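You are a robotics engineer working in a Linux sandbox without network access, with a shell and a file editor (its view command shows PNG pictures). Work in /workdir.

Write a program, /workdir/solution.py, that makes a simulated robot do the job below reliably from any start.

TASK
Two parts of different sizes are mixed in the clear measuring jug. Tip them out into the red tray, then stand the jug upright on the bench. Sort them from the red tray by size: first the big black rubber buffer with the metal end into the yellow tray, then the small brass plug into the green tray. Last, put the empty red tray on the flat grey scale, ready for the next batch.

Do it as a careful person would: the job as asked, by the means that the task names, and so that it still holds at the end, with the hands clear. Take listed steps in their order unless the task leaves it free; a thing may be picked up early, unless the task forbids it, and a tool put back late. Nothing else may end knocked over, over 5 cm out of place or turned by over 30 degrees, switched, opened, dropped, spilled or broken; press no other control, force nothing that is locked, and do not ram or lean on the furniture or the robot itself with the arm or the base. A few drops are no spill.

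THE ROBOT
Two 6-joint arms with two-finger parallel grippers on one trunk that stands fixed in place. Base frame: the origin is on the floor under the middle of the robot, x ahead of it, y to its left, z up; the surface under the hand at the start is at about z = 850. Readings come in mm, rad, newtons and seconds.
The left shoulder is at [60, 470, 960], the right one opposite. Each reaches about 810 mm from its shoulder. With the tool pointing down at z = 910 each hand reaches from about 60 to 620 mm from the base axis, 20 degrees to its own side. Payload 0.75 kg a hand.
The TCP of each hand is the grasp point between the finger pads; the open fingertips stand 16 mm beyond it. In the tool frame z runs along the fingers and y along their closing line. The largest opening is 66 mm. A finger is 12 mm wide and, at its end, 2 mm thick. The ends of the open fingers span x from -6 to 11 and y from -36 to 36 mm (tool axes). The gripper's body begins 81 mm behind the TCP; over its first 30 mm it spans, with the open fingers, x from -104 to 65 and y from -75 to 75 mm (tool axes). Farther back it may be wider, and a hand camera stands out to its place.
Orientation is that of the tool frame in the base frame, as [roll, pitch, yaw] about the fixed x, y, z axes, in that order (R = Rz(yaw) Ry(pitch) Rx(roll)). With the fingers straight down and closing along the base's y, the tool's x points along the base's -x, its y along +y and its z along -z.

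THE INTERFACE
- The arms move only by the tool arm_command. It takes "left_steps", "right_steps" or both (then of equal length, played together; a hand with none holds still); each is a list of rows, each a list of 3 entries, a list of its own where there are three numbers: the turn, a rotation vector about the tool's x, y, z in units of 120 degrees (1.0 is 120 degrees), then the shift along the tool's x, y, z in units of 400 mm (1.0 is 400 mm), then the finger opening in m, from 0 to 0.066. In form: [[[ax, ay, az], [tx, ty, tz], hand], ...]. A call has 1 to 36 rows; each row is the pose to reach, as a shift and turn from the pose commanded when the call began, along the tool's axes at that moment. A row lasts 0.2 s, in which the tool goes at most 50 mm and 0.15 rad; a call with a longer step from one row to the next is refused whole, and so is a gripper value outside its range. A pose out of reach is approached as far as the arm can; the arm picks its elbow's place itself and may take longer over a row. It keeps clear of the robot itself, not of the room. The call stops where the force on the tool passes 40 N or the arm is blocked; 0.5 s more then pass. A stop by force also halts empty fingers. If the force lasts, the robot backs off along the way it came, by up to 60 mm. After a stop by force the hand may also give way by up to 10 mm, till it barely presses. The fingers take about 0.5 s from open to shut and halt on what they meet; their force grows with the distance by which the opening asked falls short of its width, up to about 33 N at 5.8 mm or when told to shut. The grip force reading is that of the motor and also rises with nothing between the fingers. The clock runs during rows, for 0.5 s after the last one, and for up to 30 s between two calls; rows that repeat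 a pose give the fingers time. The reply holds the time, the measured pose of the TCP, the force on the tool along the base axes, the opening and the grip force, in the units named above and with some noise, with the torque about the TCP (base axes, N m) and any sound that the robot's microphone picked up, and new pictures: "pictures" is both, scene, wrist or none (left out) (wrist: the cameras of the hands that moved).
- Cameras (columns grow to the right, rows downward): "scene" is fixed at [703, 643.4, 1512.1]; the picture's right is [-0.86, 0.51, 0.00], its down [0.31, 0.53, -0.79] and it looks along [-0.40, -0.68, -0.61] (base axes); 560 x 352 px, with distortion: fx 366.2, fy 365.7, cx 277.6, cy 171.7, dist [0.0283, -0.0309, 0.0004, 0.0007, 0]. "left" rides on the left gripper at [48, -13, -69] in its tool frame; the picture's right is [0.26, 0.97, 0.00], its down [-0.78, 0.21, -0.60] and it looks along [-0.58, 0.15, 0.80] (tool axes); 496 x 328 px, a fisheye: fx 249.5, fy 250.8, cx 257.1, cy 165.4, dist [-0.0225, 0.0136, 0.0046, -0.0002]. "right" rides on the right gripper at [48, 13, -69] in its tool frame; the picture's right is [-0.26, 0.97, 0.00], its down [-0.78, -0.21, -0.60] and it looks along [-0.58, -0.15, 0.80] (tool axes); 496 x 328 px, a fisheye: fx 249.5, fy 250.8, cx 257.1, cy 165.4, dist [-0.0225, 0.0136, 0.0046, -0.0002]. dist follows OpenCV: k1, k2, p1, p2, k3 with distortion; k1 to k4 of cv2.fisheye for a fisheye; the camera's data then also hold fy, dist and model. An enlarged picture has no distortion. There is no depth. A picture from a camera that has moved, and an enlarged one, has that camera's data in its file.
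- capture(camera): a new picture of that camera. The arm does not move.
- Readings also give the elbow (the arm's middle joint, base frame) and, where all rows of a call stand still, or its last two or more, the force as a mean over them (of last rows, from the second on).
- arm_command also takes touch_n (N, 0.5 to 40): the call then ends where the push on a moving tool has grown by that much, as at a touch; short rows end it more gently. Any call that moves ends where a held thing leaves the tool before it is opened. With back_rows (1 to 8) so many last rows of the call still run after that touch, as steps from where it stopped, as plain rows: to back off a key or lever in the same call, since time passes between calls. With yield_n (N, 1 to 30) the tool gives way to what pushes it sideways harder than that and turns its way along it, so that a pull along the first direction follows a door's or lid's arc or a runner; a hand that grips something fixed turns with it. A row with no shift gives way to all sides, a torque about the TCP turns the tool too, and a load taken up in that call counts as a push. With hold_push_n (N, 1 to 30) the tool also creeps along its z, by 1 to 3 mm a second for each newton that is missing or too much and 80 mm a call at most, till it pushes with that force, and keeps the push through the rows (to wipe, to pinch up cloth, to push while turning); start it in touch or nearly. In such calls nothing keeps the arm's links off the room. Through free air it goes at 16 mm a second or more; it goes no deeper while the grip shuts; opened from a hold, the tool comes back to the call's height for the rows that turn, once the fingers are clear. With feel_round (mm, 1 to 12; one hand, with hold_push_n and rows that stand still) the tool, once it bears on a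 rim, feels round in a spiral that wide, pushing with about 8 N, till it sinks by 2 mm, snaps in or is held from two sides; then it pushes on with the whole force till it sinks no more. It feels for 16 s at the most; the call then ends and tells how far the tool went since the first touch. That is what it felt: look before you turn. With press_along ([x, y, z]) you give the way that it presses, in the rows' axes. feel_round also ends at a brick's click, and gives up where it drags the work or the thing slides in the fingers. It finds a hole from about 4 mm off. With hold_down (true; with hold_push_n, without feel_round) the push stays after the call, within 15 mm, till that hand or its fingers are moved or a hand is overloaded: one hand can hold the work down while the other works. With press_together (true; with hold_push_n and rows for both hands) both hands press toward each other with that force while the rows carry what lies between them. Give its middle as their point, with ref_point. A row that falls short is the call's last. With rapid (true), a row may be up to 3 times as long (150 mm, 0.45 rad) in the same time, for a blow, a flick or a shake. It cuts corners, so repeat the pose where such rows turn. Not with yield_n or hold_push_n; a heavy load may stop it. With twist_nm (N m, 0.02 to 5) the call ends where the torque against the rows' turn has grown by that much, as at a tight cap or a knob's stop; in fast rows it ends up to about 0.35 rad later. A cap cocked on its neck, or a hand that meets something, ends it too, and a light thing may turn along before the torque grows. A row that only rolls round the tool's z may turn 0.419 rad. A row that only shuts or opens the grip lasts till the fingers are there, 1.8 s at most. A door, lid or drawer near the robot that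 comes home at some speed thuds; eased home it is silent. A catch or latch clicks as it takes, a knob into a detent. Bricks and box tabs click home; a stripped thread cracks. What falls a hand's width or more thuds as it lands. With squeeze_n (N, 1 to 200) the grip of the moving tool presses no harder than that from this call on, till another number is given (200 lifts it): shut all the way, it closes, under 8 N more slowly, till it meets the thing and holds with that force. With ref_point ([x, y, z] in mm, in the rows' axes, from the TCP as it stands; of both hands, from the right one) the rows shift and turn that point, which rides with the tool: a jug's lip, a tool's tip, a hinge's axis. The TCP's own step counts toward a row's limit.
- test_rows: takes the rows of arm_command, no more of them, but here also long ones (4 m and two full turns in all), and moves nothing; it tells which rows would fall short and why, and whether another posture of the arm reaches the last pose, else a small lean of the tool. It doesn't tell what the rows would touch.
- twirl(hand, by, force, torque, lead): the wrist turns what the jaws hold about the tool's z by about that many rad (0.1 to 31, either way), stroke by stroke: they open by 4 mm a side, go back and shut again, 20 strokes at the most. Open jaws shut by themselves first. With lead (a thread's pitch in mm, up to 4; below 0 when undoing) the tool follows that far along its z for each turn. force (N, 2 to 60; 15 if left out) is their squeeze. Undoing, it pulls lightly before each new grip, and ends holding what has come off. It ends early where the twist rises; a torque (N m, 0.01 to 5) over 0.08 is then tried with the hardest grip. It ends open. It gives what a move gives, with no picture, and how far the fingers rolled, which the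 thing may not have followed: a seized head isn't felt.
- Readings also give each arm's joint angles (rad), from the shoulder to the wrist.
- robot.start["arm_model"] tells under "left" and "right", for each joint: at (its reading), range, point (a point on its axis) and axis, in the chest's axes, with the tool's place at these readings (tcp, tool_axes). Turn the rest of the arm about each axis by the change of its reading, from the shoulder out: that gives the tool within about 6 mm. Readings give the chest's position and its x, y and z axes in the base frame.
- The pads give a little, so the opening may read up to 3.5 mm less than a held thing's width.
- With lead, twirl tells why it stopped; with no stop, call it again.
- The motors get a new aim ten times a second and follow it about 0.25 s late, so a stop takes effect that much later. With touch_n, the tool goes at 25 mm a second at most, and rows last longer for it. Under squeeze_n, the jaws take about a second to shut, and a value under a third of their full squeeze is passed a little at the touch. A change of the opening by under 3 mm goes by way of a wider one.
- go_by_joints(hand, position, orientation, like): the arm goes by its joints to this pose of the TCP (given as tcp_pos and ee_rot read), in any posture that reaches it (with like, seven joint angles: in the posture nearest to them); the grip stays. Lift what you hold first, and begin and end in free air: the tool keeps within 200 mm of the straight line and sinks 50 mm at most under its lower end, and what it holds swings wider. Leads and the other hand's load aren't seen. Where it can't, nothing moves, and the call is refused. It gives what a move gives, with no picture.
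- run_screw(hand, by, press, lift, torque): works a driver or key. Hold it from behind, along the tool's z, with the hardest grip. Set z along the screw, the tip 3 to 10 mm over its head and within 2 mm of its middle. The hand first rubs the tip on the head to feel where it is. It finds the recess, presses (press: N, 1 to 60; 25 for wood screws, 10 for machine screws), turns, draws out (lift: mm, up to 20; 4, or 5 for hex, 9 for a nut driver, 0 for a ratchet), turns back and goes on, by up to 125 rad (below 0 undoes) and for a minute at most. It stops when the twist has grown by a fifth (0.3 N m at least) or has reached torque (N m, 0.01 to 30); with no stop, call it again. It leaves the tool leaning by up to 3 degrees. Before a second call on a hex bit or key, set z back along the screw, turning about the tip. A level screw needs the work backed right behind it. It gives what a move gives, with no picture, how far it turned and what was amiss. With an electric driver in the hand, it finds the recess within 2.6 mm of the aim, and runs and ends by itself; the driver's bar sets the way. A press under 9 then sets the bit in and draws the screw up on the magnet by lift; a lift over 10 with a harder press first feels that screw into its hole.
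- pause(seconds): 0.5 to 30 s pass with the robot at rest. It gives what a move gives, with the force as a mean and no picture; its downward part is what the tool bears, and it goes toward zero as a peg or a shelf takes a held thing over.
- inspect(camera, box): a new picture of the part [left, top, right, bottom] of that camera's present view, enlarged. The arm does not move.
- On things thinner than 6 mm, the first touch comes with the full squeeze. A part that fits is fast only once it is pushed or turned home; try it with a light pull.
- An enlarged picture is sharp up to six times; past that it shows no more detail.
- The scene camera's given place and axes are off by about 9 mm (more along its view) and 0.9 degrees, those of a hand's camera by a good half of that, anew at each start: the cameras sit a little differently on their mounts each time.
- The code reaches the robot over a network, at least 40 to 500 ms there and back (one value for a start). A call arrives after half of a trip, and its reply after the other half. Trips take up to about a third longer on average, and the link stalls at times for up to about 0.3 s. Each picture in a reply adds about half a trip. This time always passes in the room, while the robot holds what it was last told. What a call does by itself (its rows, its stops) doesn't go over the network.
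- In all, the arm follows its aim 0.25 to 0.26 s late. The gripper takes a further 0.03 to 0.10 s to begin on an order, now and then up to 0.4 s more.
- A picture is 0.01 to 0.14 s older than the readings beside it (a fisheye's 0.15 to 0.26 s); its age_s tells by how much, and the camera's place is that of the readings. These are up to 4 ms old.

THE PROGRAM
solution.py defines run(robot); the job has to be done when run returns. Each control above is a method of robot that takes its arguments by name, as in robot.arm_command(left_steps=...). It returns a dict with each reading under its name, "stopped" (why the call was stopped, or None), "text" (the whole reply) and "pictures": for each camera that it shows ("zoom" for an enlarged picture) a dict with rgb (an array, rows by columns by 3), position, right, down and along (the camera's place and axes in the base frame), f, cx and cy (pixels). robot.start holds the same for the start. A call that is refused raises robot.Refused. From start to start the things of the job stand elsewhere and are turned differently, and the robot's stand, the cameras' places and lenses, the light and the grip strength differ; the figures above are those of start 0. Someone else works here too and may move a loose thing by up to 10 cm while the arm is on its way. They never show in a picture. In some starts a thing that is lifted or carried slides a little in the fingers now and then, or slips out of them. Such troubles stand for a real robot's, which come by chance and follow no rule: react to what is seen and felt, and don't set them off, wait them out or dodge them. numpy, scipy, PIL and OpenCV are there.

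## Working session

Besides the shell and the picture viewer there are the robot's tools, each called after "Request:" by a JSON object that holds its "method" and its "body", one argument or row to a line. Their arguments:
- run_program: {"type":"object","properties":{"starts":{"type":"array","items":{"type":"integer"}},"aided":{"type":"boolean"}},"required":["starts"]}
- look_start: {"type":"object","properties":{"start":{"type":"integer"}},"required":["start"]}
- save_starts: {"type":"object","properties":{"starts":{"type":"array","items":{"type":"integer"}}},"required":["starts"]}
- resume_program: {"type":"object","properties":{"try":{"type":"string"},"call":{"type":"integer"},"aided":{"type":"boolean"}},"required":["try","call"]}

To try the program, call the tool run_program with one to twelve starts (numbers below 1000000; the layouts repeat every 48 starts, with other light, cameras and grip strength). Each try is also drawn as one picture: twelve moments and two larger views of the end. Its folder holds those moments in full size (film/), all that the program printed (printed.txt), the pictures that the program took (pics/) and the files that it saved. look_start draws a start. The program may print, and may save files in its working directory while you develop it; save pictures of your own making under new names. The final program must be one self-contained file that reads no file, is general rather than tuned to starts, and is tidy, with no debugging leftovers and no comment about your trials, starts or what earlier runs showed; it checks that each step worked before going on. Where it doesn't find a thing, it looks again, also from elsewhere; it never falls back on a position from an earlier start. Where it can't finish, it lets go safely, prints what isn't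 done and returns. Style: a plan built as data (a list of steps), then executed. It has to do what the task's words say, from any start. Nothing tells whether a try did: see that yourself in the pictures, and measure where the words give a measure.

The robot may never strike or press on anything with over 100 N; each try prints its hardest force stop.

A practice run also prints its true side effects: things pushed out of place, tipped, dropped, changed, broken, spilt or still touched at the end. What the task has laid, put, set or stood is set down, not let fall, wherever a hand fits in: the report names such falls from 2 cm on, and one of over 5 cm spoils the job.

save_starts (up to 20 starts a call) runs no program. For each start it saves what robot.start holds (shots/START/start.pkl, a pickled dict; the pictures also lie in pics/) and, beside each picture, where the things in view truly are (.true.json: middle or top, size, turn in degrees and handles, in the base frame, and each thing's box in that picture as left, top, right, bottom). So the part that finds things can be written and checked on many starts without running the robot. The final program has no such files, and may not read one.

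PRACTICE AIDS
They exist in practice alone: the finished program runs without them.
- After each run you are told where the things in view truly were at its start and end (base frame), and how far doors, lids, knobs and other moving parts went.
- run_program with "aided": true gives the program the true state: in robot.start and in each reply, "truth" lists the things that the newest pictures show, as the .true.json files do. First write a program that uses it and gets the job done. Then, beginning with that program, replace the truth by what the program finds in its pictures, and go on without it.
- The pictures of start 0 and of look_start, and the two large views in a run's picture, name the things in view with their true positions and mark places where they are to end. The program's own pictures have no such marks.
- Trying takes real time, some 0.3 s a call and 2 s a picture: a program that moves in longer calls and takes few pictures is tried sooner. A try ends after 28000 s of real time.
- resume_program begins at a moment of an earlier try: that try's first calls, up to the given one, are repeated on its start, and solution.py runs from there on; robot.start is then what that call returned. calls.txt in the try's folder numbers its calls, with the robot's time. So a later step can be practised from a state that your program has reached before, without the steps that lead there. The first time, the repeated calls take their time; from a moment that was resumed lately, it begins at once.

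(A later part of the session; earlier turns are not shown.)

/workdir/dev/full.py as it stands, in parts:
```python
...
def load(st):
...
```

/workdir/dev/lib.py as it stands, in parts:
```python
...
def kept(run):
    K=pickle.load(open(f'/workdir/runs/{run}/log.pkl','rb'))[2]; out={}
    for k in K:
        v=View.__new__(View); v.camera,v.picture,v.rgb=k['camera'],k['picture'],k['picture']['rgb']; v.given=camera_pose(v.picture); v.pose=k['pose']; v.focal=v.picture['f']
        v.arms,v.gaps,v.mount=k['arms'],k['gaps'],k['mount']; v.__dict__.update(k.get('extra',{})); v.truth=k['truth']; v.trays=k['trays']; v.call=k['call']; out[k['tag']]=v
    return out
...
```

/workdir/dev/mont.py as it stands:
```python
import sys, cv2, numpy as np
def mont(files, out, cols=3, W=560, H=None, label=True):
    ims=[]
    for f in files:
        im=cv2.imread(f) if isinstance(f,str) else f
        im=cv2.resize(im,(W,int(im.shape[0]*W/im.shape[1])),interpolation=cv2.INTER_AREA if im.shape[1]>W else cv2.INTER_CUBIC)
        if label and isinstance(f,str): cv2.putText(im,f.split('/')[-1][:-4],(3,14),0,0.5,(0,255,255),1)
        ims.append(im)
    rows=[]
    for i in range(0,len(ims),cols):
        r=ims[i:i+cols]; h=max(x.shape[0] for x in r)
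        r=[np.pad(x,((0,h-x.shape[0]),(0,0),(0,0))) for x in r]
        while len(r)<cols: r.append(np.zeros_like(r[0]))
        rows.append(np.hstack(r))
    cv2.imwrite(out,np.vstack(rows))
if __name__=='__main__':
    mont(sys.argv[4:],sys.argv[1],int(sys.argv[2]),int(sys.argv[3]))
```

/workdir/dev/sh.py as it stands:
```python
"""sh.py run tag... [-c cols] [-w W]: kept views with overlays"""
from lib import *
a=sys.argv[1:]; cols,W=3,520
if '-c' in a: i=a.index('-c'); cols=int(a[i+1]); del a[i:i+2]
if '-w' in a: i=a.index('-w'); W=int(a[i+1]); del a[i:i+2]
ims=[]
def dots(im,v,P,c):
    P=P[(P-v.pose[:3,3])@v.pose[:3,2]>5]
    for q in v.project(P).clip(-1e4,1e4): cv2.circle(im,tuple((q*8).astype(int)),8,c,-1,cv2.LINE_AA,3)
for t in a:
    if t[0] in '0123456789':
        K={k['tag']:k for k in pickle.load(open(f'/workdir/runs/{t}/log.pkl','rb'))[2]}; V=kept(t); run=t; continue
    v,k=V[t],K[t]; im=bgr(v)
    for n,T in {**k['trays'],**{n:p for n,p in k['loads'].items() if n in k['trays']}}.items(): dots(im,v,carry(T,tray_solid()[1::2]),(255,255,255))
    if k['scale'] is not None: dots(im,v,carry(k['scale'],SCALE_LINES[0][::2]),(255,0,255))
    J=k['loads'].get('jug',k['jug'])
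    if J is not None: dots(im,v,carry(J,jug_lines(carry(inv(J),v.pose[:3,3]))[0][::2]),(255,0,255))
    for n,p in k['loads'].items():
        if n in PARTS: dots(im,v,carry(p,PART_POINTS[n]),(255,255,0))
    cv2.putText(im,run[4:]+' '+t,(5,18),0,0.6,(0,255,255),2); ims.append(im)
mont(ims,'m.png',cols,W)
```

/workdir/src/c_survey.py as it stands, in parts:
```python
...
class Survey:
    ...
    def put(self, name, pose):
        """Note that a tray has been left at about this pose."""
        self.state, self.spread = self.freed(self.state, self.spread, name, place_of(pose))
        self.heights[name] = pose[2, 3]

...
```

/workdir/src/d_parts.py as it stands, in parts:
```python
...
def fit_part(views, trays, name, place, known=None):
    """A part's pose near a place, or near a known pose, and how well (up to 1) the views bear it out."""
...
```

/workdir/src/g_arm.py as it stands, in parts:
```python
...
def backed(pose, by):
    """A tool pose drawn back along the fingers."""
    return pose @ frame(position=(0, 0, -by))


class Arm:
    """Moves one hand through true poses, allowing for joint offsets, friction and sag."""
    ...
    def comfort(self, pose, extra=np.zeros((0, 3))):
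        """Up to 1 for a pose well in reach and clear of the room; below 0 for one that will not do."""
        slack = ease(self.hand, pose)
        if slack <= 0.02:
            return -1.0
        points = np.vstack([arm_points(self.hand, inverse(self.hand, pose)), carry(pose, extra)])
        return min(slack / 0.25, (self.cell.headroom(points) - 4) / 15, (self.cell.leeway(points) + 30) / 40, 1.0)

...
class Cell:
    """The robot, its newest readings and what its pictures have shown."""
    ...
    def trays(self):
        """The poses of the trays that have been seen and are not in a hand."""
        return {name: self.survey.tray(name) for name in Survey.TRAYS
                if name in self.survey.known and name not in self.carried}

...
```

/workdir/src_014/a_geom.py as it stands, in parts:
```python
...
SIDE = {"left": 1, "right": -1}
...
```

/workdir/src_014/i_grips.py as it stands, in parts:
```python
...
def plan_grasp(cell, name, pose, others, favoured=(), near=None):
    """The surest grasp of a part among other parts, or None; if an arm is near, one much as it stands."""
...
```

Request:
{"method": "run_program", "body": {
  "starts": [25,26,27,28,29,30,42,32],
  "aided": true
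}}

```text
start 25: the program ran to its end; ended at 375 s after 140 calls; force stops 0; side effects: none; picture: runs/015_start25/film.png
truly, at the start (base frame, mm): measuring jug middle [366.0, 285.0, 922.0], turned -90.0 degrees; parts tray middle [296.0, 44.0, 867.0], turned 167.0 degrees; packing top top [600.0, 145.0, 850.0], turned -90.0 degrees; rubber buffer middle [366.0, 280.0, 879.0], turned -90.0 degrees; parts tray middle [546.0, 241.0, 867.0], turned -162.0 degrees; brass plug middle [366.0, 320.0, 869.0], turned -90.0 degrees; parts tray middle [604.0, 21.0, 867.0], turned 95.0 degrees; flat scale pan top [424.0, -150.0, 868.0], turned -90.0 degrees; emergency stop button middle [490.0, -425.0, 920.0], slid to 0.0 (shut 0.0, open 8.0); reset button middle [490.0, -493.0, 901.0], slid to -0.0 (shut 0.0, open 4.0); stop button middle [490.0, -561.0, 901.0], slid to -0.0 (shut 0.0, open 4.0); start button middle [490.0, -629.0, 901.0], slid to -0.0 (shut 0.0, open 4.0); roller direction switch middle [560.0, -493.0, 907.0], turned to 90.0 degrees (shut 0.0, open 90.0); main switch middle [560.0, -425.0, 908.0], turned to 90.0 degrees (shut 0.0, open 90.0); mode switch middle [560.0, -561.0, 907.0], turned to 0.0 degrees (shut 0.0, open 90.0); speed dial middle [490.0, -697.0, 906.0], turned to 45.0 degrees (shut 0.0, open 90.0)
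truly, at the end (base frame, mm): measuring jug middle [385.0, 436.0, 922.0], turned -98.0 degrees; parts tray middle [426.0, -146.0, 885.0], turned 91.0 degrees; packing top top [600.0, 145.0, 850.0], turned -90.0 degrees; rubber buffer middle [550.0, 241.0, 874.0], turned -55.0 degrees; parts tray middle [546.0, 241.0, 867.0], turned -162.0 degrees; brass plug middle [611.0, 33.0, 869.0], turned -167.0 degrees; parts tray middle [604.0, 21.0, 867.0], turned 95.0 degrees; flat scale pan top [424.0, -150.0, 868.0], turned -90.0 degrees; emergency stop button middle [490.0, -425.0, 920.0], slid to 0.0 (shut 0.0, open 8.0); reset button middle [490.0, -493.0, 901.0], slid to -0.0 (shut 0.0, open 4.0); stop button middle [490.0, -561.0, 901.0], slid to -0.0 (shut 0.0, open 4.0); sponge middle [336.0, 650.0, 866.0]; start button middle [490.0, -629.0, 901.0], slid to -0.0 (shut 0.0, open 4.0); roller direction switch middle [560.0, -493.0, 907.0], turned to 90.0 degrees (shut 0.0, open 90.0); main switch middle [560.0, -425.0, 908.0], turned to 90.0 degrees (shut 0.0, open 90.0); spray bottle middle [510.0, 680.0, 985.0], turned -70.0 degrees
truly, parts that move: emergency stop button slides from 0 (shut) to 8 (open) mm: 0 at the start, 0 to 0 on the way, 0 at the end; reset button slides from 0 (shut) to 4 (open) mm: -0 at the start, -0 to -0 on the way, -0 at the end; stop button slides from 0 (shut) to 4 (open) mm: -0 at the start, -0 to -0 on the way, -0 at the end; start button slides from 0 (shut) to 4 (open) mm: -0 at the start, -0 to -0 on the way, -0 at the end; roller direction switch turns from 0 (shut) to 90 (open) degrees: 90 at the start, 90 to 90 on the way, 90 at the end; main switch turns from 0 (shut) to 90 (open) degrees: 90 at the start, 90 to 90 on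 the way, 90 at the end; mode switch turns from 0 (shut) to 90 (open) degrees: 0 at the start, 0 to 0 on the way, 0 at the end; speed dial turns from 0 (shut) to 90 (open) degrees: 45 at the start, 45 to 45 on the way, 45 at the end
Done.

start 26: the program ran to its end; ended at 355 s after 137 calls; force stops 0; side effects: none; picture: runs/015_start26/film.png
truly, at the start (base frame, mm): measuring jug middle [320.0, 202.0, 922.0], turned -90.0 degrees; parts tray middle [324.0, -30.0, 867.0], turned 156.0 degrees; packing top top [600.0, 95.0, 850.0], turned -90.0 degrees; rubber buffer middle [320.0, 197.0, 879.0], turned -90.0 degrees; parts tray middle [514.0, 163.0, 867.0], turned 173.0 degrees; brass plug middle [320.0, 237.0, 869.0], turned -90.0 degrees; parts tray middle [613.0, -17.0, 867.0], turned 97.0 degrees; flat scale pan top [378.0, -233.0, 868.0], turned -90.0 degrees; flat scale middle [360.0, -233.0, 859.0], turned -90.0 degrees; flat scale tare button middle [274.0, -288.0, 869.0], slid to -0.0 (shut 0.0, open 2.0)
truly, at the end (base frame, mm): measuring jug middle [336.0, 352.0, 922.0], turned -92.0 degrees; parts tray middle [378.0, -235.0, 885.0], turned 90.0 degrees; packing top top [600.0, 95.0, 850.0], turned -90.0 degrees; rubber buffer middle [517.0, 165.0, 873.0], turned 118.0 degrees; parts tray middle [514.0, 163.0, 867.0], turned 173.0 degrees; brass plug middle [594.0, -45.0, 867.0], turned -6.0 degrees; parts tray middle [613.0, -17.0, 867.0], turned 97.0 degrees; flat scale pan top [378.0, -233.0, 868.0], turned -90.0 degrees; emergency stop button middle [490.0, -475.0, 920.0], slid to 0.0 (shut 0.0, open 8.0); reset button middle [490.0, -543.0, 901.0], slid to -0.0 (shut 0.0, open 4.0); flat scale tare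 button middle [274.0, -288.0, 869.0], slid to -0.0 (shut 0.0, open 2.0); stop button middle [490.0, -611.0, 901.0], slid to -0.0 (shut 0.0, open 4.0); main switch middle [560.0, -475.0, 908.0], turned to 90.0 degrees (shut 0.0, open 90.0); roller direction switch middle [560.0, -543.0, 907.0], turned to 90.0 degrees (shut 0.0, open 90.0); flat scale middle [360.0, -233.0, 859.0], turned -90.0 degrees; start button middle [490.0, -679.0, 901.0], slid to -0.0 (shut 0.0, open 4.0)
truly, parts that move: flat scale tare button slides from 0 (shut) to 2 (open) mm: -0 at the start, -0 to -0 on the way, -0 at the end; emergency stop button slides from 0 (shut) to 8 (open) mm: 0 at the start, 0 to 0 on the way, 0 at the end; reset button slides from 0 (shut) to 4 (open) mm: -0 at the start, -0 to -0 on the way, -0 at the end; stop button slides from 0 (shut) to 4 (open) mm: -0 at the start, -0 to -0 on the way, -0 at the end; main switch turns from 0 (shut) to 90 (open) degrees: 90 at the start, 90 to 90 on the way, 90 at the end; roller direction switch turns from 0 (shut) to 90 (open) degrees: 90 at the start, 90 to 90 on the way, 90 at the end; start button slides from 0 (shut) to 4 (open) mm: -0 at the start, -0 to -0 on the way, -0 at the end; print button slides from 0 (shut) to 4 (open) mm: -0 at the start, -0 to -0 on the way, -0 at the end
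Done.

start 27: the program ran to its end; ended at 412 s after 141 calls; force stops 0; side effects: none; picture: runs/015_start27/film.png
truly, at the start (base frame, mm): measuring jug middle [288.0, 285.0, 922.0], turned -90.0 degrees; parts tray middle [308.0, 50.0, 867.0], turned -90.0 degrees; packing top top [600.0, 145.0, 850.0], turned -90.0 degrees; rubber buffer middle [288.0, 280.0, 879.0], turned -90.0 degrees; parts tray middle [492.0, 252.0, 867.0], turned 155.0 degrees; brass plug middle [288.0, 320.0, 869.0], turned -90.0 degrees; parts tray middle [551.0, 51.0, 867.0], turned -27.0 degrees; flat scale pan top [346.0, -150.0, 868.0], turned -90.0 degrees; emergency stop button middle [490.0, -425.0, 920.0], slid to 0.0 (shut 0.0, open 8.0); reset button middle [490.0, -493.0, 901.0], slid to -0.0 (shut 0.0, open 4.0); stop button middle [490.0, -561.0, 901.0], slid to -0.0 (shut 0.0, open 4.0); start button middle [490.0, -629.0, 901.0], slid to -0.0 (shut 0.0, open 4.0); roller direction switch middle [560.0, -493.0, 907.0], turned to 90.0 degrees (shut 0.0, open 90.0); main switch middle [560.0, -425.0, 908.0], turned to 90.0 degrees (shut 0.0, open 90.0); mode switch middle [560.0, -561.0, 907.0], turned to 0.0 degrees (shut 0.0, open 90.0); speed dial middle [490.0, -697.0, 906.0], turned to 45.0 degrees (shut 0.0, open 90.0)
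truly, at the end (base frame, mm): measuring jug middle [306.0, 438.0, 922.0], turned -93.0 degrees; parts tray middle [350.0, -148.0, 885.0], turned -91.0 degrees; packing top top [600.0, 145.0, 850.0], turned -90.0 degrees; rubber buffer middle [493.0, 250.0, 874.0], turned -59.0 degrees; parts tray middle [492.0, 252.0, 867.0], turned 155.0 degrees; brass plug middle [558.0, 42.0, 869.0], turned -109.0 degrees; parts tray middle [551.0, 51.0, 867.0], turned -27.0 degrees; flat scale pan top [346.0, -150.0, 868.0], turned -90.0 degrees; emergency stop button middle [490.0, -425.0, 920.0], slid to 0.0 (shut 0.0, open 8.0); reset button middle [490.0, -493.0, 901.0], slid to -0.0 (shut 0.0, open 4.0); stop button middle [490.0, -561.0, 901.0], slid to -0.0 (shut 0.0, open 4.0); start button middle [490.0, -629.0, 901.0], slid to -0.0 (shut 0.0, open 4.0); roller direction switch middle [560.0, -493.0, 907.0], turned to 90.0 degrees (shut 0.0, open 90.0); main switch middle [560.0, -425.0, 908.0], turned to 90.0 degrees (shut 0.0, open 90.0); mode switch middle [560.0, -561.0, 907.0], turned to 0.0 degrees (shut 0.0, open 90.0); microfibre cloth middle [515.0, 544.0, 862.0]
truly, parts that move: emergency stop button slides from 0 (shut) to 8 (open) mm: 0 at the start, 0 to 0 on the way, 0 at the end; reset button slides from 0 (shut) to 4 (open) mm: -0 at the start, -0 to -0 on the way, -0 at the end; stop button slides from 0 (shut) to 4 (open) mm: -0 at the start, -0 to -0 on the way, -0 at the end; start button slides from 0 (shut) to 4 (open) mm: -0 at the start, -0 to -0 on the way, -0 at the end; roller direction switch turns from 0 (shut) to 90 (open) degrees: 90 at the start, 90 to 90 on the way, 90 at the end; main switch turns from 0 (shut) to 90 (open) degrees: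 90 at the start, 90 to 90 on the way, 90 at the end; mode switch turns from 0 (shut) to 90 (open) degrees: 0 at the start, 0 to 0 on the way, 0 at the end; speed dial turns from 0 (shut) to 90 (open) degrees: 45 at the start, 45 to 45 on the way, 45 at the end
Done.

start 28: the program ran to its end; ended at 378 s after 137 calls; force stops 0; side effects: none; picture: runs/015_start28/film.png
truly, at the start (base frame, mm): measuring jug middle [279.0, 235.0, 922.0], turned -90.0 degrees; parts tray middle [313.0, -9.0, 867.0], turned 169.0 degrees; packing top top [600.0, 95.0, 850.0], turned -90.0 degrees; rubber buffer middle [279.0, 230.0, 879.0], turned -90.0 degrees; parts tray middle [486.0, 212.0, 867.0], turned -77.0 degrees; brass plug middle [279.0, 270.0, 869.0], turned -90.0 degrees; parts tray middle [600.0, 36.0, 867.0], turned -2.0 degrees; flat scale pan top [337.0, -200.0, 868.0], turned -90.0 degrees; emergency stop button middle [490.0, -475.0, 920.0], slid to 0.0 (shut 0.0, open 8.0); reset button middle [490.0, -543.0, 901.0], slid to -0.0 (shut 0.0, open 4.0); stop button middle [490.0, -611.0, 901.0], slid to -0.0 (shut 0.0, open 4.0); main switch middle [560.0, -475.0, 908.0], turned to 90.0 degrees (shut 0.0, open 90.0); flat scale tare button middle [233.0, -255.0, 869.0], slid to -0.0 (shut 0.0, open 2.0); roller direction switch middle [560.0, -543.0, 907.0], turned to 90.0 degrees (shut 0.0, open 90.0); start button middle [490.0, -679.0, 901.0], slid to -0.0 (shut 0.0, open 4.0); mode switch middle [560.0, -611.0, 907.0], turned to 0.0 degrees (shut 0.0, open 90.0)
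truly, at the end (base frame, mm): measuring jug middle [296.0, 389.0, 922.0], turned -92.0 degrees; parts tray middle [338.0, -199.0, 885.0], turned 90.0 degrees; packing top top [600.0, 95.0, 850.0], turned -90.0 degrees; rubber buffer middle [489.0, 214.0, 874.0], turned 29.0 degrees; parts tray middle [486.0, 212.0, 867.0], turned -77.0 degrees; brass plug middle [584.0, 31.0, 869.0], turned 4.0 degrees; parts tray middle [599.0, 37.0, 867.0], turned -2.0 degrees; flat scale pan top [337.0, -200.0, 868.0], turned -90.0 degrees; emergency stop button middle [490.0, -475.0, 920.0], slid to 0.0 (shut 0.0, open 8.0); reset button middle [490.0, -543.0, 901.0], slid to -0.0 (shut 0.0, open 4.0); flat scale tare button middle [233.0, -255.0, 869.0], slid to -0.0 (shut 0.0, open 2.0); stop button middle [490.0, -611.0, 901.0], slid to -0.0 (shut 0.0, open 4.0); main switch middle [560.0, -475.0, 908.0], turned to 90.0 degrees (shut 0.0, open 90.0); roller direction switch middle [560.0, -543.0, 907.0], turned to 90.0 degrees (shut 0.0, open 90.0); start button middle [490.0, -679.0, 901.0], slid to -0.0 (shut 0.0, open 4.0); flat scale middle [319.0, -200.0, 859.0], turned -90.0 degrees
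truly, parts that move: emergency stop button slides from 0 (shut) to 8 (open) mm: 0 at the start, 0 to 0 on the way, 0 at the end; reset button slides from 0 (shut) to 4 (open) mm: -0 at the start, -0 to -0 on the way, -0 at the end; stop button slides from 0 (shut) to 4 (open) mm: -0 at the start, -0 to -0 on the way, -0 at the end; main switch turns from 0 (shut) to 90 (open) degrees: 90 at the start, 90 to 90 on the way, 90 at the end; flat scale tare button slides from 0 (shut) to 2 (open) mm: -0 at the start, -0 to -0 on the way, -0 at the end; roller direction switch turns from 0 (shut) to 90 (open) degrees: 90 at the start, 90 to 90 on the way, 90 at the end; start button slides from 0 (shut) to 4 (open) mm: -0 at the start, -0 to -0 on the way, -0 at the end; mode switch turns from 0 (shut) to 90 (open) degrees: 0 at the start, 0 to 0 on the way, 0 at the end
Done.

start 29: the program ran to its end; ended at 408 s after 104 calls; force stops 0; side effects: none; picture: runs/015_start29/film.png
truly, at the start (base frame, mm): measuring jug middle [254.0, 235.0, 922.0], turned -90.0 degrees; parts tray middle [304.0, 3.0, 867.0], turned 98.0 degrees; packing top top [600.0, 95.0, 850.0], turned -90.0 degrees; rubber buffer middle [254.0, 230.0, 879.0], turned -90.0 degrees; parts tray middle [451.0, 188.0, 867.0], turned -166.0 degrees; brass plug middle [254.0, 270.0, 869.0], turned -90.0 degrees; parts tray middle [510.0, -20.0, 867.0], turned 88.0 degrees; flat scale pan top [312.0, -200.0, 868.0], turned -90.0 degrees; flat scale middle [294.0, -200.0, 859.0], turned -90.0 degrees; flat scale tare button middle [208.0, -255.0, 869.0], slid to -0.0 (shut 0.0, open 2.0)
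truly, at the end (base frame, mm): measuring jug middle [271.0, 388.0, 922.0], turned -93.0 degrees; parts tray middle [304.0, 0.0, 867.0], turned 98.0 degrees; packing top top [600.0, 95.0, 850.0], turned -90.0 degrees; rubber buffer middle [330.0, 54.0, 872.0], turned -17.0 degrees; parts tray middle [451.0, 188.0, 867.0], turned -166.0 degrees; brass plug middle [291.0, 47.0, 869.0], turned -15.0 degrees; parts tray middle [510.0, -20.0, 867.0], turned 88.0 degrees; flat scale pan top [312.0, -200.0, 868.0], turned -90.0 degrees; spray bottle trigger middle [498.0, 664.0, 1075.0], turned to -0.0 degrees (shut 0.0, open 20.0); emergency stop button middle [490.0, -475.0, 920.0], slid to 0.0 (shut 0.0, open 8.0); sponge middle [224.0, 600.0, 866.0]; reset button middle [490.0, -543.0, 901.0], slid to -0.0 (shut 0.0, open 4.0); spray bottle middle [510.0, 630.0, 985.0], turned -70.0 degrees; stop button middle [490.0, -611.0, 901.0], slid to -0.0 (shut 0.0, open 4.0); flat scale tare button middle [208.0, -255.0, 869.0], slid to -0.0 (shut 0.0, open 2.0); main switch middle [560.0, -475.0, 908.0], turned to 90.0 degrees (shut 0.0, open 90.0)
truly, parts that move: flat scale tare button slides from 0 (shut) to 2 (open) mm: -0 at the start, -0 to -0 on the way, -0 at the end; emergency stop button slides from 0 (shut) to 8 (open) mm: 0 at the start, 0 to 0 on the way, 0 at the end; reset button slides from 0 (shut) to 4 (open) mm: -0 at the start, -0 to -0 on the way, -0 at the end; stop button slides from 0 (shut) to 4 (open) mm: -0 at the start, -0 to -0 on the way, -0 at the end; main switch turns from 0 (shut) to 90 (open) degrees: 90 at the start, 90 to 90 on the way, 90 at the end; roller direction switch turns from 0 (shut) to 90 (open) degrees: 90 at the start,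 90 to 90 on the way, 90 at the end; start button slides from 0 (shut) to 4 (open) mm: -0 at the start, -0 to -0 on the way, -0 at the end; mode switch turns from 0 (shut) to 90 (open) degrees: 0 at the start, 0 to 0 on the way, 0 at the end
Could not put the buffer into the yellow tray: the buffer is no longer where it was.
Could not put the buffer into the yellow tray: the buffer is no longer where it was.
Could not put the buffer into the yellow tray: the buffer is no longer where it was.
Could not put the buffer into the yellow tray: the buffer is no longer where it was.
Could not put the buffer into the yellow tray: the buffer is no longer where it was.
Not done: put the buffer into the yellow tray; put the plug into the green tray; put the red tray on the scale; take the hands clear.

start 30: the program ran to its end; ended at 396 s after 137 calls; force stops 0; side effects: none; picture: runs/015_start30/film.png
truly, at the start (base frame, mm): measuring jug middle [320.0, 176.0, 922.0], turned -90.0 degrees; parts tray middle [387.0, -50.0, 867.0], turned -166.0 degrees; packing top top [600.0, 95.0, 850.0], turned -90.0 degrees; rubber buffer middle [320.0, 171.0, 879.0], turned -90.0 degrees; parts tray middle [518.0, 140.0, 867.0], turned 19.0 degrees; brass plug middle [320.0, 211.0, 869.0], turned -90.0 degrees; parts tray middle [592.0, -39.0, 867.0], turned -175.0 degrees; flat scale pan top [378.0, -259.0, 868.0], turned -90.0 degrees; flat scale middle [360.0, -259.0, 859.0], turned -90.0 degrees; flat scale tare button middle [274.0, -314.0, 869.0], slid to -0.0 (shut 0.0, open 2.0); sponge middle [290.0, 541.0, 866.0]
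truly, at the end (base frame, mm): measuring jug middle [336.0, 324.0, 922.0], turned -94.0 degrees; parts tray middle [379.0, -258.0, 885.0], turned 90.0 degrees; packing top top [600.0, 95.0, 850.0], turned -90.0 degrees; rubber buffer middle [518.0, 141.0, 873.0], turned 26.0 degrees; parts tray middle [518.0, 140.0, 867.0], turned 19.0 degrees; brass plug middle [588.0, -46.0, 869.0], turned -132.0 degrees; parts tray middle [592.0, -39.0, 867.0], turned -175.0 degrees; flat scale pan top [378.0, -259.0, 868.0], turned -90.0 degrees; sponge middle [290.0, 541.0, 866.0]; emergency stop button middle [490.0, -475.0, 920.0], slid to 0.0 (shut 0.0, open 8.0); flat scale tare button middle [274.0, -314.0, 869.0], slid to -0.0 (shut 0.0, open 2.0); reset button middle [490.0, -543.0, 901.0], slid to -0.0 (shut 0.0, open 4.0); stop button middle [490.0, -611.0, 901.0], slid to -0.0 (shut 0.0, open 4.0); main switch middle [560.0, -475.0, 908.0], turned to 90.0 degrees (shut 0.0, open 90.0); flat scale middle [360.0, -259.0, 859.0], turned -90.0 degrees; roller direction switch middle [560.0, -543.0, 907.0], turned to 90.0 degrees (shut 0.0, open 90.0)
truly, parts that move: flat scale tare button slides from 0 (shut) to 2 (open) mm: -0 at the start, -0 to -0 on the way, -0 at the end; emergency stop button slides from 0 (shut) to 8 (open) mm: 0 at the start, 0 to 0 on the way, 0 at the end; reset button slides from 0 (shut) to 4 (open) mm: -0 at the start, -0 to -0 on the way, -0 at the end; stop button slides from 0 (shut) to 4 (open) mm: -0 at the start, -0 to -0 on the way, -0 at the end; roller direction switch turns from 0 (shut) to 90 (open) degrees: 90 at the start, 90 to 90 on the way, 90 at the end; start button slides from 0 (shut) to 4 (open) mm: -0 at the start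, -0 to -0 on the way, -0 at the end; mode switch turns from 0 (shut) to 90 (open) degrees: 0 at the start, 0 to 0 on the way, 0 at the end; main switch turns from 0 (shut) to 90 (open) degrees: 90 at the start, 90 to 90 on the way, 90 at the end
Done.

start 42: the program ran to its end; ended at 405 s after 156 calls; force stops 0; side effects: none; picture: runs/015_start42/film.png
truly, at the start (base frame, mm): measuring jug middle [372.0, 135.0, 922.0], turned -90.0 degrees; parts tray middle [392.0, -100.0, 867.0], turned -90.0 degrees; packing top top [600.0, -5.0, 850.0], turned -90.0 degrees; rubber buffer middle [372.0, 130.0, 879.0], turned -90.0 degrees; parts tray middle [572.0, 100.0, 867.0], turned 89.0 degrees; brass plug middle [372.0, 170.0, 869.0], turned -90.0 degrees; parts tray middle [612.0, -116.0, 867.0], turned 97.0 degrees; flat scale pan top [430.0, -300.0, 868.0], turned -90.0 degrees; flat scale tare button middle [326.0, -355.0, 869.0], slid to -0.0 (shut 0.0, open 2.0); flat scale middle [412.0, -300.0, 859.0], turned -90.0 degrees
truly, at the end (base frame, mm): measuring jug middle [388.0, 290.0, 922.0], turned -94.0 degrees; parts tray middle [430.0, -301.0, 885.0], turned -88.0 degrees; packing top top [600.0, -5.0, 850.0], turned -90.0 degrees; rubber buffer middle [575.0, 99.0, 873.0], turned 145.0 degrees; parts tray middle [572.0, 100.0, 867.0], turned 89.0 degrees; brass plug middle [597.0, -95.0, 867.0], turned -101.0 degrees; parts tray middle [612.0, -116.0, 867.0], turned 97.0 degrees; flat scale pan top [430.0, -300.0, 868.0], turned -90.0 degrees; flat scale tare button middle [326.0, -355.0, 869.0], slid to -0.0 (shut 0.0, open 2.0); emergency stop button middle [490.0, -575.0, 920.0], slid to 0.0 (shut 0.0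, open 8.0); flat scale middle [412.0, -300.0, 859.0], turned -90.0 degrees; reset button middle [490.0, -643.0, 901.0], slid to -0.0 (shut 0.0, open 4.0); main switch middle [560.0, -575.0, 908.0], turned to 90.0 degrees (shut 0.0, open 90.0); stop button middle [490.0, -711.0, 901.0], slid to -0.0 (shut 0.0, open 4.0); roller direction switch middle [560.0, -643.0, 907.0], turned to 90.0 degrees (shut 0.0, open 90.0); mode switch middle [560.0, -711.0, 907.0], turned to 0.0 degrees (shut 0.0, open 90.0)
truly, parts that move: flat scale tare button slides from 0 (shut) to 2 (open) mm: -0 at the start, -0 to -0 on the way, -0 at the end; emergency stop button slides from 0 (shut) to 8 (open) mm: 0 at the start, 0 to 0 on the way, 0 at the end; reset button slides from 0 (shut) to 4 (open) mm: -0 at the start, -0 to -0 on the way, -0 at the end; main switch turns from 0 (shut) to 90 (open) degrees: 90 at the start, 90 to 90 on the way, 90 at the end; stop button slides from 0 (shut) to 4 (open) mm: -0 at the start, -0 to -0 on the way, -0 at the end; roller direction switch turns from 0 (shut) to 90 (open) degrees: 90 at the start, 90 to 90 on the way, 90 at the end; mode switch turns from 0 (shut) to 90 (open) degrees: 0 at the start, 0 to 0 on the way, 0 at the end; print button slides from 0 (shut) to 4 (open) mm: -0 at the start, -0 to -0 on the way, -0 at the end
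Could not put the plug into the green tray: the right fingers came down on something.
Done.

start 32: the program ran to its end; ended at 414 s after 138 calls; force stops 0; side effects: none; picture: runs/015_start32/film.png
truly, at the start (base frame, mm): measuring jug middle [351.0, 185.0, 922.0], turned -90.0 degrees; parts tray middle [313.0, -18.0, 867.0], turned 33.0 degrees; packing top top [600.0, 45.0, 850.0], turned -90.0 degrees; rubber buffer middle [351.0, 180.0, 879.0], turned -90.0 degrees; parts tray middle [531.0, 162.0, 867.0], turned 126.0 degrees; brass plug middle [351.0, 220.0, 869.0], turned -90.0 degrees; parts tray middle [561.0, -30.0, 867.0], turned 172.0 degrees; flat scale pan top [409.0, -250.0, 868.0], turned -90.0 degrees; flat scale middle [391.0, -250.0, 859.0], turned -90.0 degrees; flat scale tare button middle [305.0, -305.0, 869.0], slid to -0.0 (shut 0.0, open 2.0); microfibre cloth middle [515.0, 444.0, 862.0]
truly, at the end (base frame, mm): measuring jug middle [363.0, 342.0, 922.0], turned -92.0 degrees; parts tray middle [410.0, -248.0, 885.0], turned -90.0 degrees; packing top top [600.0, 45.0, 850.0], turned -90.0 degrees; rubber buffer middle [534.0, 163.0, 874.0], turned -65.0 degrees; parts tray middle [531.0, 162.0, 867.0], turned 126.0 degrees; brass plug middle [550.0, -17.0, 867.0], turned 118.0 degrees; parts tray middle [561.0, -30.0, 867.0], turned 171.0 degrees; flat scale pan top [409.0, -250.0, 868.0], turned -90.0 degrees; sponge middle [321.0, 550.0, 866.0]; emergency stop button middle [490.0, -525.0, 920.0], slid to 0.0 (shut 0.0, open 8.0); flat scale tare button middle [305.0, -305.0, 869.0], slid to -0.0 (shut 0.0, open 2.0); reset button middle [490.0, -593.0, 901.0], slid to -0.0 (shut 0.0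, open 4.0); main switch middle [560.0, -525.0, 908.0], turned to 90.0 degrees (shut 0.0, open 90.0); stop button middle [490.0, -661.0, 901.0], slid to -0.0 (shut 0.0, open 4.0); flat scale middle [391.0, -250.0, 859.0], turned -90.0 degrees; microfibre cloth middle [515.0, 444.0, 862.0]
truly, parts that move: flat scale tare button slides from 0 (shut) to 2 (open) mm: -0 at the start, -0 to -0 on the way, -0 at the end; emergency stop button slides from 0 (shut) to 8 (open) mm: 0 at the start, 0 to 0 on the way, 0 at the end; reset button slides from 0 (shut) to 4 (open) mm: -0 at the start, -0 to -0 on the way, -0 at the end; main switch turns from 0 (shut) to 90 (open) degrees: 90 at the start, 90 to 90 on the way, 90 at the end; stop button slides from 0 (shut) to 4 (open) mm: -0 at the start, -0 to -0 on the way, -0 at the end; roller direction switch turns from 0 (shut) to 90 (open) degrees: 90 at the start, 90 to 90 on the way, 90 at the end; start button slides from 0 (shut) to 4 (open) mm: -0 at the start, -0 to -0 on the way, -0 at the end; mode switch turns from 0 (shut) to 90 (open) degrees: 0 at the start, 0 to 0 on the way, 0 at the end
Done.
```

```bash
cd /workdir/dev; python dg.py 015; sed -n '/bring buffer yellow/,$p' ../runs/015_start29/notes.txt | head -50 | cut -c1-170; sed -n '/bring plug green/,/put_on/p' ../runs/015_start42/notes.txt | cut -c1-170
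```

```text
start25 jug .68 .49 .58 | gap 8.0 49.4 22.3 2.2 | buff .84@92 .83@93 .84@90 .83@90 .83@90 .19@127 | plug .92@8 .88@1 .84@12 .84@1 .85@2 .61@100 | grasp l7.6/59/50 l6.4/59/50 l7.8/38/24 l6.6/38/24 | scale .90 .75 .72 | cpu 137
start26 jug .70 .50 .63 | gap 6.4 49.1 29.6 2.1 | buff .85@92 .83@91 .83@90 .88@91 .85@89 | plug .73@93 .71@95 .72@90 .68@97 .85@94 .77@95 | grasp l8.1/64/50 l7.0/64/50 r7.7/39/30 r6.5/39/30 | scale .88 .71 .63 | cpu 129
start27 jug .72 .43 .52 | gap 7.6 3.8 30.1 2.3 | buff .87@90 .87@90 .85@90 .85@89 .81@90 .27@1 | plug .67@15 .79@178 .74@10 .78@178 .92@175 .72@179 | grasp l6.2/17/8 l4.9/14/8 l8.2/45/31 l7.1/45/31 | scale .80 .77 .59 | cpu 142
start28 jug .62 .56 .56 | gap 9.2 49.5 26.5 2.2 | buff .86@87 .87@91 .85@90 .80@90 .87@90 .18@70 | plug .73@6 .75@3 .90@3 .76@3 .79@22 .68@80 | grasp l8.2/64/50 l7.0/64/50 l7.8/38/24 l6.7/45/31 | scale .82 .71 .64 | cpu 149
start29 jug .63 .49 .62 | gap 6.2 | buff .85@121 .87@119 .82@119 .72@127 .87@121 .82@120 .71@126 .83@122 .83@123 .71@127 .83@122 .82@124 .71@127 .87@122 .83@122 .70@126 | plug .93@15 .86@179 .86@179 .80@180 .75@179 .87@178 | grasp l6.2/44/30 None l6.2/44/30 None l5.9/44/30 None l5.7/44/30 None l5.9/44/30 None | cpu 237
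      [67] FAIL the buffer is no longer where it was
      [76] FAIL the buffer is no longer where it was
      [85] FAIL the buffer is no longer where it was
      [94] FAIL the buffer is no longer where it was
      [103] FAIL the buffer is no longer where it was
start30 jug .69 .52 .64 | gap 6.4 38.4 21.9 2.2 | buff .86@94 .85@96 .84@90 .88@90 .78@90 .19@90 | plug .78@52 .83@63 .79@67 .79@57 .83@59 .66@90 | grasp l7.2/46/40 l6.2/46/40 r6.6/33/24 r5.4/30/24 | scale .93 .66 .66 | cpu 147
start32 jug .65 .45 .57 | gap 6.3 37.8 23.5 2.0 | buff .81@90 .83@92 .82@90 .84@91 .75@92 | plug .79@93 .72@94 .73@96 .72@95 .86@101 .83@89 | grasp l8.8/54/40 l7.6/54/40 r6.8/40/31 r6.1/38/24 | scale .90 .75 .68 | cpu 142
start42 jug .71 .54 .58 | gap 6.3 5.1 22.4 2.1 | buff .88@90 .85@91 .85@90 .89@90 .82@90 | plug .76@99 .78@99 .75@95 .78@99 .81@97 .80@99 .81@97 .86@101 .80@96 | grasp l6.3/17/8 l5.2/17/8 r2.2/26/24 r0.0/26/24 r4.0/26/24 r2.3/26/24 | scale .85 .72 .69 | cpu 154
      [100] FAIL the right fingers came down on something
[57] == bring buffer yellow
[60] look left gry  red [301.1  -0.4 -81.1]
[61] fit_part buffer 1 <[326.1  55.  872.9] tilt119 yaw47> 0.87
[63] look left gr  red [301.3  -1.1 -81.1]
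[64] fit_part buffer 2 <[326.6  54.1 873. ] tilt119 yaw105> 0.82
[64] fit_part plug 2 <[288.3  47.7 869.1] tilt179 yaw-105> 0.86
[64] plan_grasp buffer (6.27 left <[318.8  51.4 899.3] tilt143 yaw166> 44.00 30.00)
[66] look left ry  red [301.8  -1.  -81.2]
[67] fit_part buffer 1 <[327.4  55.7 872.2] tilt127 yaw102> 0.72
[67] plan_grasp buffer None
[67] FAILED the buffer is no longer where it was
[67] == g False
[67] let_go
[67] == bring buffer yellow
[69] look left gry  red [301.8  -0.6 -81.2]
[70] fit_part buffer 1 <[326.8  54.4 872.8] tilt121 yaw90> 0.87
[72] look left gr  red [301.9  -0.8 -81.2]
[73] fit_part buffer 2 <[327.4  54.1 872.8] tilt120 yaw104> 0.82
[73] fit_part plug 2 <[289.   47.2 869.1] tilt179 yaw134> 0.86
[73] plan_grasp buffer (6.20 left <[319.7  50.6 899. ] tilt142 yaw166> 44.00 30.00)
[75] look left ry  red [302.   -0.6 -81.2]
[76] fit_part buffer 1 <[327.   55.2 872.1] tilt126 yaw102> 0.71
[76] plan_grasp buffer None
[76] FAILED the buffer is no longer where it was
[76] == g False
[76] let_go
[76] == bring buffer yellow
[78] look left gry  red [302.1  -0.2 -81.2]
[79] fit_part buffer 1 <[327.2  54.8 872.6] tilt122 yaw72> 0.83
[81] look left gry  red [302.1  -0.2 -81.2]
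[82] fit_part buffer 2 <[327.1  55.2 872.6] tilt123 yaw84> 0.83
[82] fit_part plug 2 <[288.9  47.8 869. ] tilt180 yaw-166> 0.80
[82] plan_grasp buffer (5.94 left <[319.2  50.6 898.6] tilt140 yaw163> 44.00 30.00)
[84] look left ry  red [302.   -0.1 -81.2]
[85] fit_part buffer 1 <[327.5  55.6 872.2] tilt127 yaw84> 0.71
[85] plan_grasp buffer None
[85] FAILED the buffer is no longer where it was
[85] == g False
[85] let_go
[85] == bring buffer yellow
[87] look left gry  red [302.    0.1 -81.2]
[88] fit_part buffer 1 <[327.   54.9 872.8] tilt122 yaw132> 0.83
[90] look left gry  red [302.1   0.  -81.2]
[91] fit_part buffer 2 <[327.   55.4 872.5] tilt124 yaw77> 0.82
[91] fit_part plug 2 <[289.2  48.1 869.2] tilt179 yaw-44> 0.75
[91] plan_grasp buffer (5.72 left <[319.   50.6 898.5] tilt139 yaw163> 44.00 30.00)
[93] look left ry  red [302.    0.1 -81.2]
[94] fit_part buffer 1 <[327.5  55.9 872.2] tilt127 yaw78> 0.71
[94] plan_grasp buffer None
[94] FAILED the buffer is no longer where it was
[84] == bring plug green
[87] look right gr  red [406.  -81.9 -86.2]
[88] fit_part plug 1 <[441.6 -13.2 869.2] tilt95 yaw-1> 0.75
[90] look right ry  red [406.5 -81.  -86.2]
[91] fit_part plug 2 <[441.8 -12.5 868.9] tilt99 yaw-91> 0.78
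[91] plan_grasp plug (2.28 right <[439.3 -16.1 877.9] tilt156 yaw-179> 26.40 24.00)
[93] look right gr  red [406.6 -81.  -86.2]
[94] fit_part plug 1 <[441.9 -10.7 867.7] tilt97 yaw-95> 0.81
[94] plan_grasp plug (0.01 right <[441.8 -15.7 877.6] tilt153 yaw178> 26.40 24.00)
[100] follow right touch err [ 3.4 -0.7  8.9]
[100] TROUBLE in close_in the right fingers came down on something
[100] FAILED the right fingers came down on something
[100] == g False
[104] let_go
[104] == bring plug green
[106] look right gr  red [408.9 -75.4 -85.3]
[107] fit_part plug 1 <[442.4  -7.4 868. ] tilt99 yaw-72> 0.80
[109] look right ry  red [409.1 -74.8 -85.2]
[110] fit_part plug 2 <[441.8  -7.4 869. ] tilt97 yaw25> 0.81
[110] plan_grasp plug (4.01 right <[436.4 -12.4 878.7] tilt153 yaw179> 26.40 24.00)
[112] look right gry  red [409.5 -74.2 -85.2]
[113] fit_part plug 1 <[441.   -6.4 868.7] tilt101 yaw12> 0.86
[113] plan_grasp plug (2.36 right <[435.7 -11.  878.1] tilt154 yaw179> 26.40 24.00)
[119] follow right touch err [-0.6 -1.   0.5]
[120] close_in right err [0.6 0.5 0. ] gap 22.40
[123] look right gy  red [409.9 -73.9 -85.1]
[126] follow right touch err [-0.6  2.   1. ]
[129] put_down right <[588.5 -97.7 885.4] tilt150 yaw-1>
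[130] look right gry  red [410.1 -74.  -84.9]
[131] fit_part plug 1 <[599.5 -94.9 867.9] tilt96 yaw78> 0.80
[131] == put_on_scale red
```

```bash
cd /workdir/dev; python sh.py 015_start29 z61 z64 z67 w66 -c 4 -w 380; cp m.png m1.png; python sh.py 015_start42 z88 z91 z94 w93 -c 4 -w 380; python - <<'E'
import cv2,numpy as np
a,b=cv2.imread('m1.png'),cv2.imread('m.png'); cv2.imwrite('m.png',np.vstack([a,b]))
import pickle
for run,i in (('015_start29',65),('015_start42',92)):
    L=pickle.load(open(f'../runs/{run}/log.pkl','rb'))[0]
    for j in range(i,i+3):
        for x in L[j][2].get('truth',[]):
            if any(s in x['name'] for s in ('buffer','plug')) or x['name']=='parts tray' and x['centre'][0]<450 and x['centre'][1]<100: print(j,x['name'],x['centre'],x['yaw'],x['tilt'])
E
```

```text
65 parts tray [304.0, 0.0, 867.0] 98.0 0
65 rubber buffer [330.0, 54.0, 872.0] -17.0 126
65 brass plug [291.0, 47.0, 869.0] -15.0 180
66 parts tray [304.0, 0.0, 867.0] 98.0 0
66 rubber buffer [330.0, 54.0, 872.0] -17.0 126
66 brass plug [291.0, 47.0, 869.0] -15.0 180
67 parts tray [304.0, 0.0, 867.0] 98.0 0
67 rubber buffer [330.0, 54.0, 872.0] -17.0 126
67 brass plug [291.0, 47.0, 869.0] -15.0 180
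92 parts tray [406.0, -80.0, 867.0] -86.0 0
92 rubber buffer [575.0, 99.0, 873.0] 145.0 90
92 brass plug [440.0, -10.0, 867.0] -105.0 95
93 parts tray [406.0, -80.0, 867.0] -86.0 0
93 rubber buffer [575.0, 99.0, 873.0] 145.0 90
93 brass plug [440.0, -10.0, 867.0] -105.0 95
94 parts tray [406.0, -80.0, 867.0] -86.0 0
94 rubber buffer [575.0, 99.0, 873.0] 145.0 90
94 brass plug [440.0, -10.0, 867.0] -105.0 95
```

View /workdir/dev/m.png

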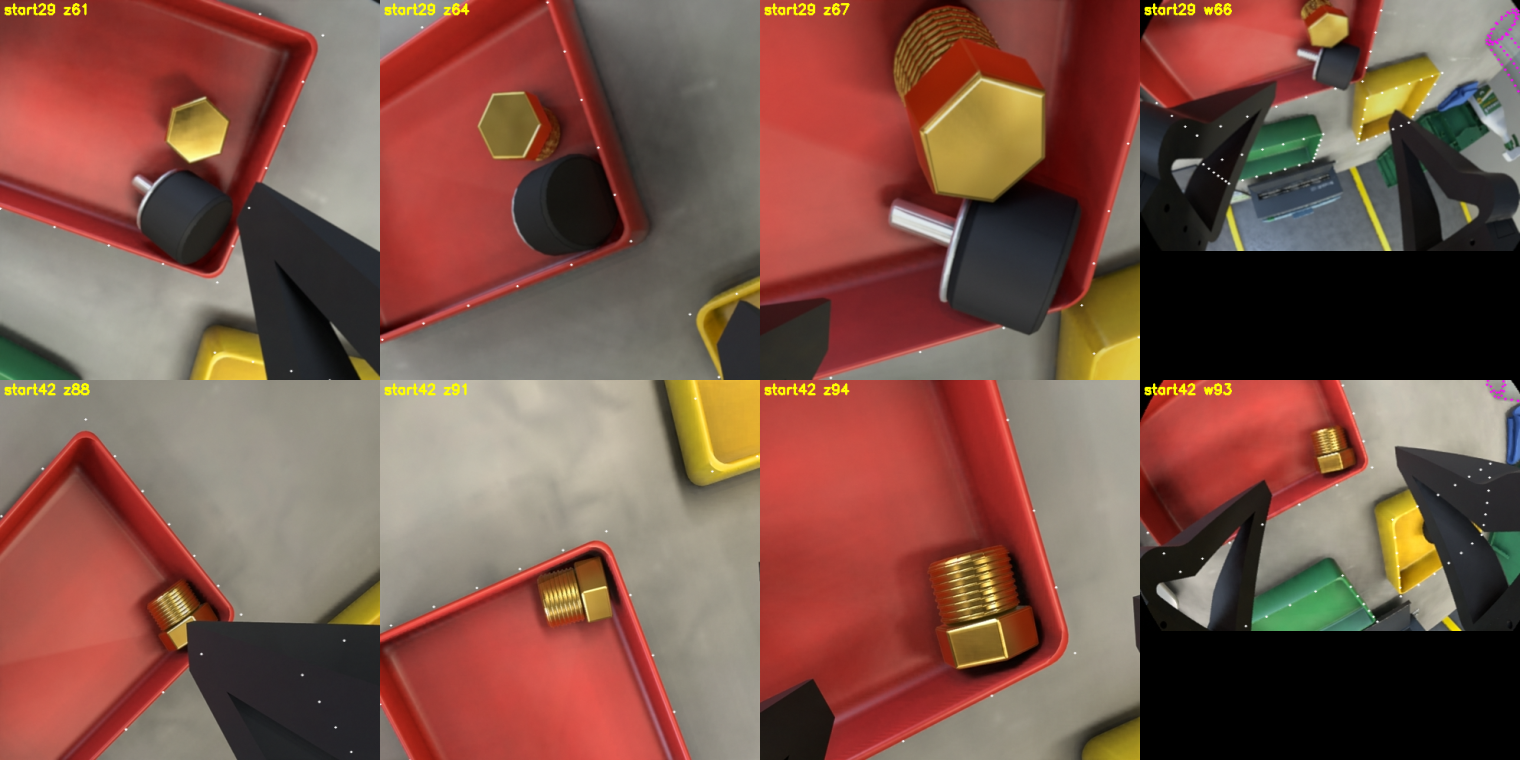

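```bash
cd /workdir/dev; cat t36.py | head -40; cat > t45.py <<'E'
from lib import *
K=pickle.load(open('../runs/015_start29/log.pkl','rb'))
L,JL,KK=K
V=kept('015_start29')
class R: 
    start=L[0][2]
cell=Cell(R); S=cell.survey; S.known|={'red','green','yellow'}
v=V['z67']
for n,p in v.trays.items(): S.put(n,p)
cell.jug=[k for k in KK if k['tag']=='z67'][0]['jug']
cell.reading=L[66][2]; cell.arms={h:Arm(cell,h) for h in SIDE}
views=[V['z61'],V['z64']]
pose,q=fit_part(views,v.trays,'buffer',np.array([326.,54])); plug,_=fit_part(views,v.trays,'plug',np.array([288.,47]))
seen,q=fit_part([v],v.trays,'buffer',pose[:3,3],pose)
print(pose,seen,sep='\n')
for p in (pose,seen):
    for o in ({},{'plug':plug}):
        for near in (None,cell.arms['left']):
            g=plan_grasp(cell,'buffer',p,o,near=near); print(bool(o),bool(near),None if g is None else (round(g.merit,2),g.hand,g.pose[:3,2],g.pose[:3,1],g.gap,g.width, cell.arms[g.hand].comfort(g.pose),cell.arms[g.hand].comfort(backed(g.pose,55))))
E
python t45.py
```

```text
# jug spots and grasp availability, Monte Carlo
from lib import *
import types
class R: pass
def job(i,rng):
    r=R(); r.start=shot(i); c=Job(r); S=c.survey; l=LAY[i]
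    for n in S.TRAYS: S.state[S.SLOTS[n]]=l[n]; S.known.add(n)
    c.jug=standing(l['jug']); c.scale=None
    c.jug_spots=[l['jug']+(x,y,0) for x in (15,35,55,75) for y in range(-120,151,30)]+[l['jug']]
    holds=[(plan_pour('left',c.jug,c.trays['red'],inv(handle_grip(s))),s) for s in (1,-1)]
    (m,az,tw),side=max(holds)
    arm=c.arms['left']; arm.load=Load('jug',inv(handle_grip(side)),None,None); c.jug=None
    j=c.jug_spot(arm); arm.load=None; c.jug=j
    return c,az
def drop(rng,name,tray,other=None):
    for _ in range(1000):
        t=rng.choice([0,180,90,90,90,90,90]) if name=='buffer' else rng.choice([0,180,82,82,82])
        axes=turn_z(rng.uniform(0,6.28))@turn_y(rad(t))@turn_z(rng.uniform(0,6.28))
        P=PART_POINTS[name]@axes.T; lo=-(TRAY_HALF-TRAY_WALL)-P.min(0)[:2]; hi=TRAY_HALF-TRAY_WALL-P.max(0)[:2]
        xy=np.clip(rng.uniform(lo-35,hi+35),lo,hi)
        if other is not None and rng.random()<0.6: xy=np.clip(carry(inv(tray),other[1][:3,3])[:2]+rng.normal(0,30,2),lo,hi)
        pose=tray@resting(name,axes,xy,4)
        if other is None or from_part(*other,carry(pose,np.vstack([PART_POINTS[name],PART_POINTS[name]*[1,1,0.3],[[0,0,0]]]))).min()>0: return pose
if __name__=='__main__':
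  rng=np.random.default_rng(int(sys.argv[1])); bad=[]
  for i in range(int(sys.argv[1])%2,48,2):
    c,az=job(i,rng); d=(place_of(c.jug)-LAY[i]['jug']); out=[]
    gaps=[round(apart(c.jug,t)) for t in c.trays.values()]
    for k in range(3):
        S=c.survey; S.state[S.SLOTS['red']]=LAY[i]['red']+np.r_[rng.uniform(0,55)*np.array([np.cos(az),np.sin(az)]),rng.normal(0,0.1)]
        T=c.trays['red']; b=drop(rng,'buffer',T); p=drop(rng,'plug',T,('buffer',b))
        for n,pose,o in (('buffer',b,{'plug':p}),('plug',p,{})):
            g=plan_grasp(c,n,pose,o)
            out.append('NONE' if g is None else '%s%.1f'%(g.hand[0],g.merit))
            if g is None or g.merit<1.5: bad.append((i,n,T,c.jug,pose,o,None if g is None else g.merit))
    print(i,d.round(1),gaps,' '.join(out),flush=True)
  pickle.dump(bad,open(f'bad{sys.argv[1]}.pkl','wb'))Traceback (most recent call last):
  File "/workdir/dev/t45.py", line 11, in <module>
    cell.reading=L[66][2]; cell.arms={h:Arm(cell,h) for h in SIDE}
                                        ~~~^^^^^^^^
  File "/workdir/src/g_arm.py", line 35, in __init__
    self.command = read_pose(cell.reading, hand)
                   ~~~~~~~~~^^^^^^^^^^^^^^^^^^^^
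  File "/workdir/src/a_geom.py", line 182, in read_pose
    return frame(Rotation.from_euler("xyz", reading[hand + "_ee_rot"]).as_matrix(), reading[hand + "_tcp_pos"])
                                            ~~~~~~~^^^^^^^^^^^^^^^^^^
KeyError: 'left_ee_rot'
```

```bash
cd /workdir/dev; sed -i 's/cell.reading=L\[66\]\[2\]/cell.reading=L[65][2]/' t45.py; python t45.py
```

```text
[[ -0.34   0.94  -0.06 326.45]
 [  0.47   0.12  -0.87  54.38]
 [ -0.81  -0.32  -0.48 872.94]
 [  0.     0.     0.     1.  ]]
[[ -0.34   0.94  -0.02 327.44]
 [  0.57   0.18  -0.8   55.77]
 [ -0.75  -0.28  -0.59 872.17]
 [  0.     0.     0.     1.  ]]
False False (np.float64(5.17), 'right', array([ 0.03,  0.48, -0.88]), array([0.06, 0.87, 0.48]), np.float64(44.0), np.float64(30.0), 1.0, 1.0)
False True (np.float64(5.14), 'left', array([ 0.43,  0.41, -0.8 ]), array([0.06, 0.87, 0.48]), np.float64(44.0), np.float64(30.0), 1.0, np.float64(0.9097443421363876))
True False (np.float64(5.17), 'right', array([ 0.03,  0.48, -0.88]), array([0.06, 0.87, 0.48]), np.float64(44.0), np.float64(30.0), 1.0, 1.0)
True True (np.float64(5.14), 'left', array([ 0.43,  0.41, -0.8 ]), array([0.06, 0.87, 0.48]), np.float64(44.0), np.float64(30.0), 1.0, np.float64(0.9097443421363876))
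False False (np.float64(4.79), 'right', array([ 0.02,  0.59, -0.8 ]), array([0.02, 0.8 , 0.59]), np.float64(44.0), np.float64(30.0), 1.0, 1.0)
False True None
True False (np.float64(4.79), 'right', array([ 0.02,  0.59, -0.8 ]), array([0.02, 0.8 , 0.59]), np.float64(44.0), np.float64(30.0), 1.0, 1.0)
True True None
```

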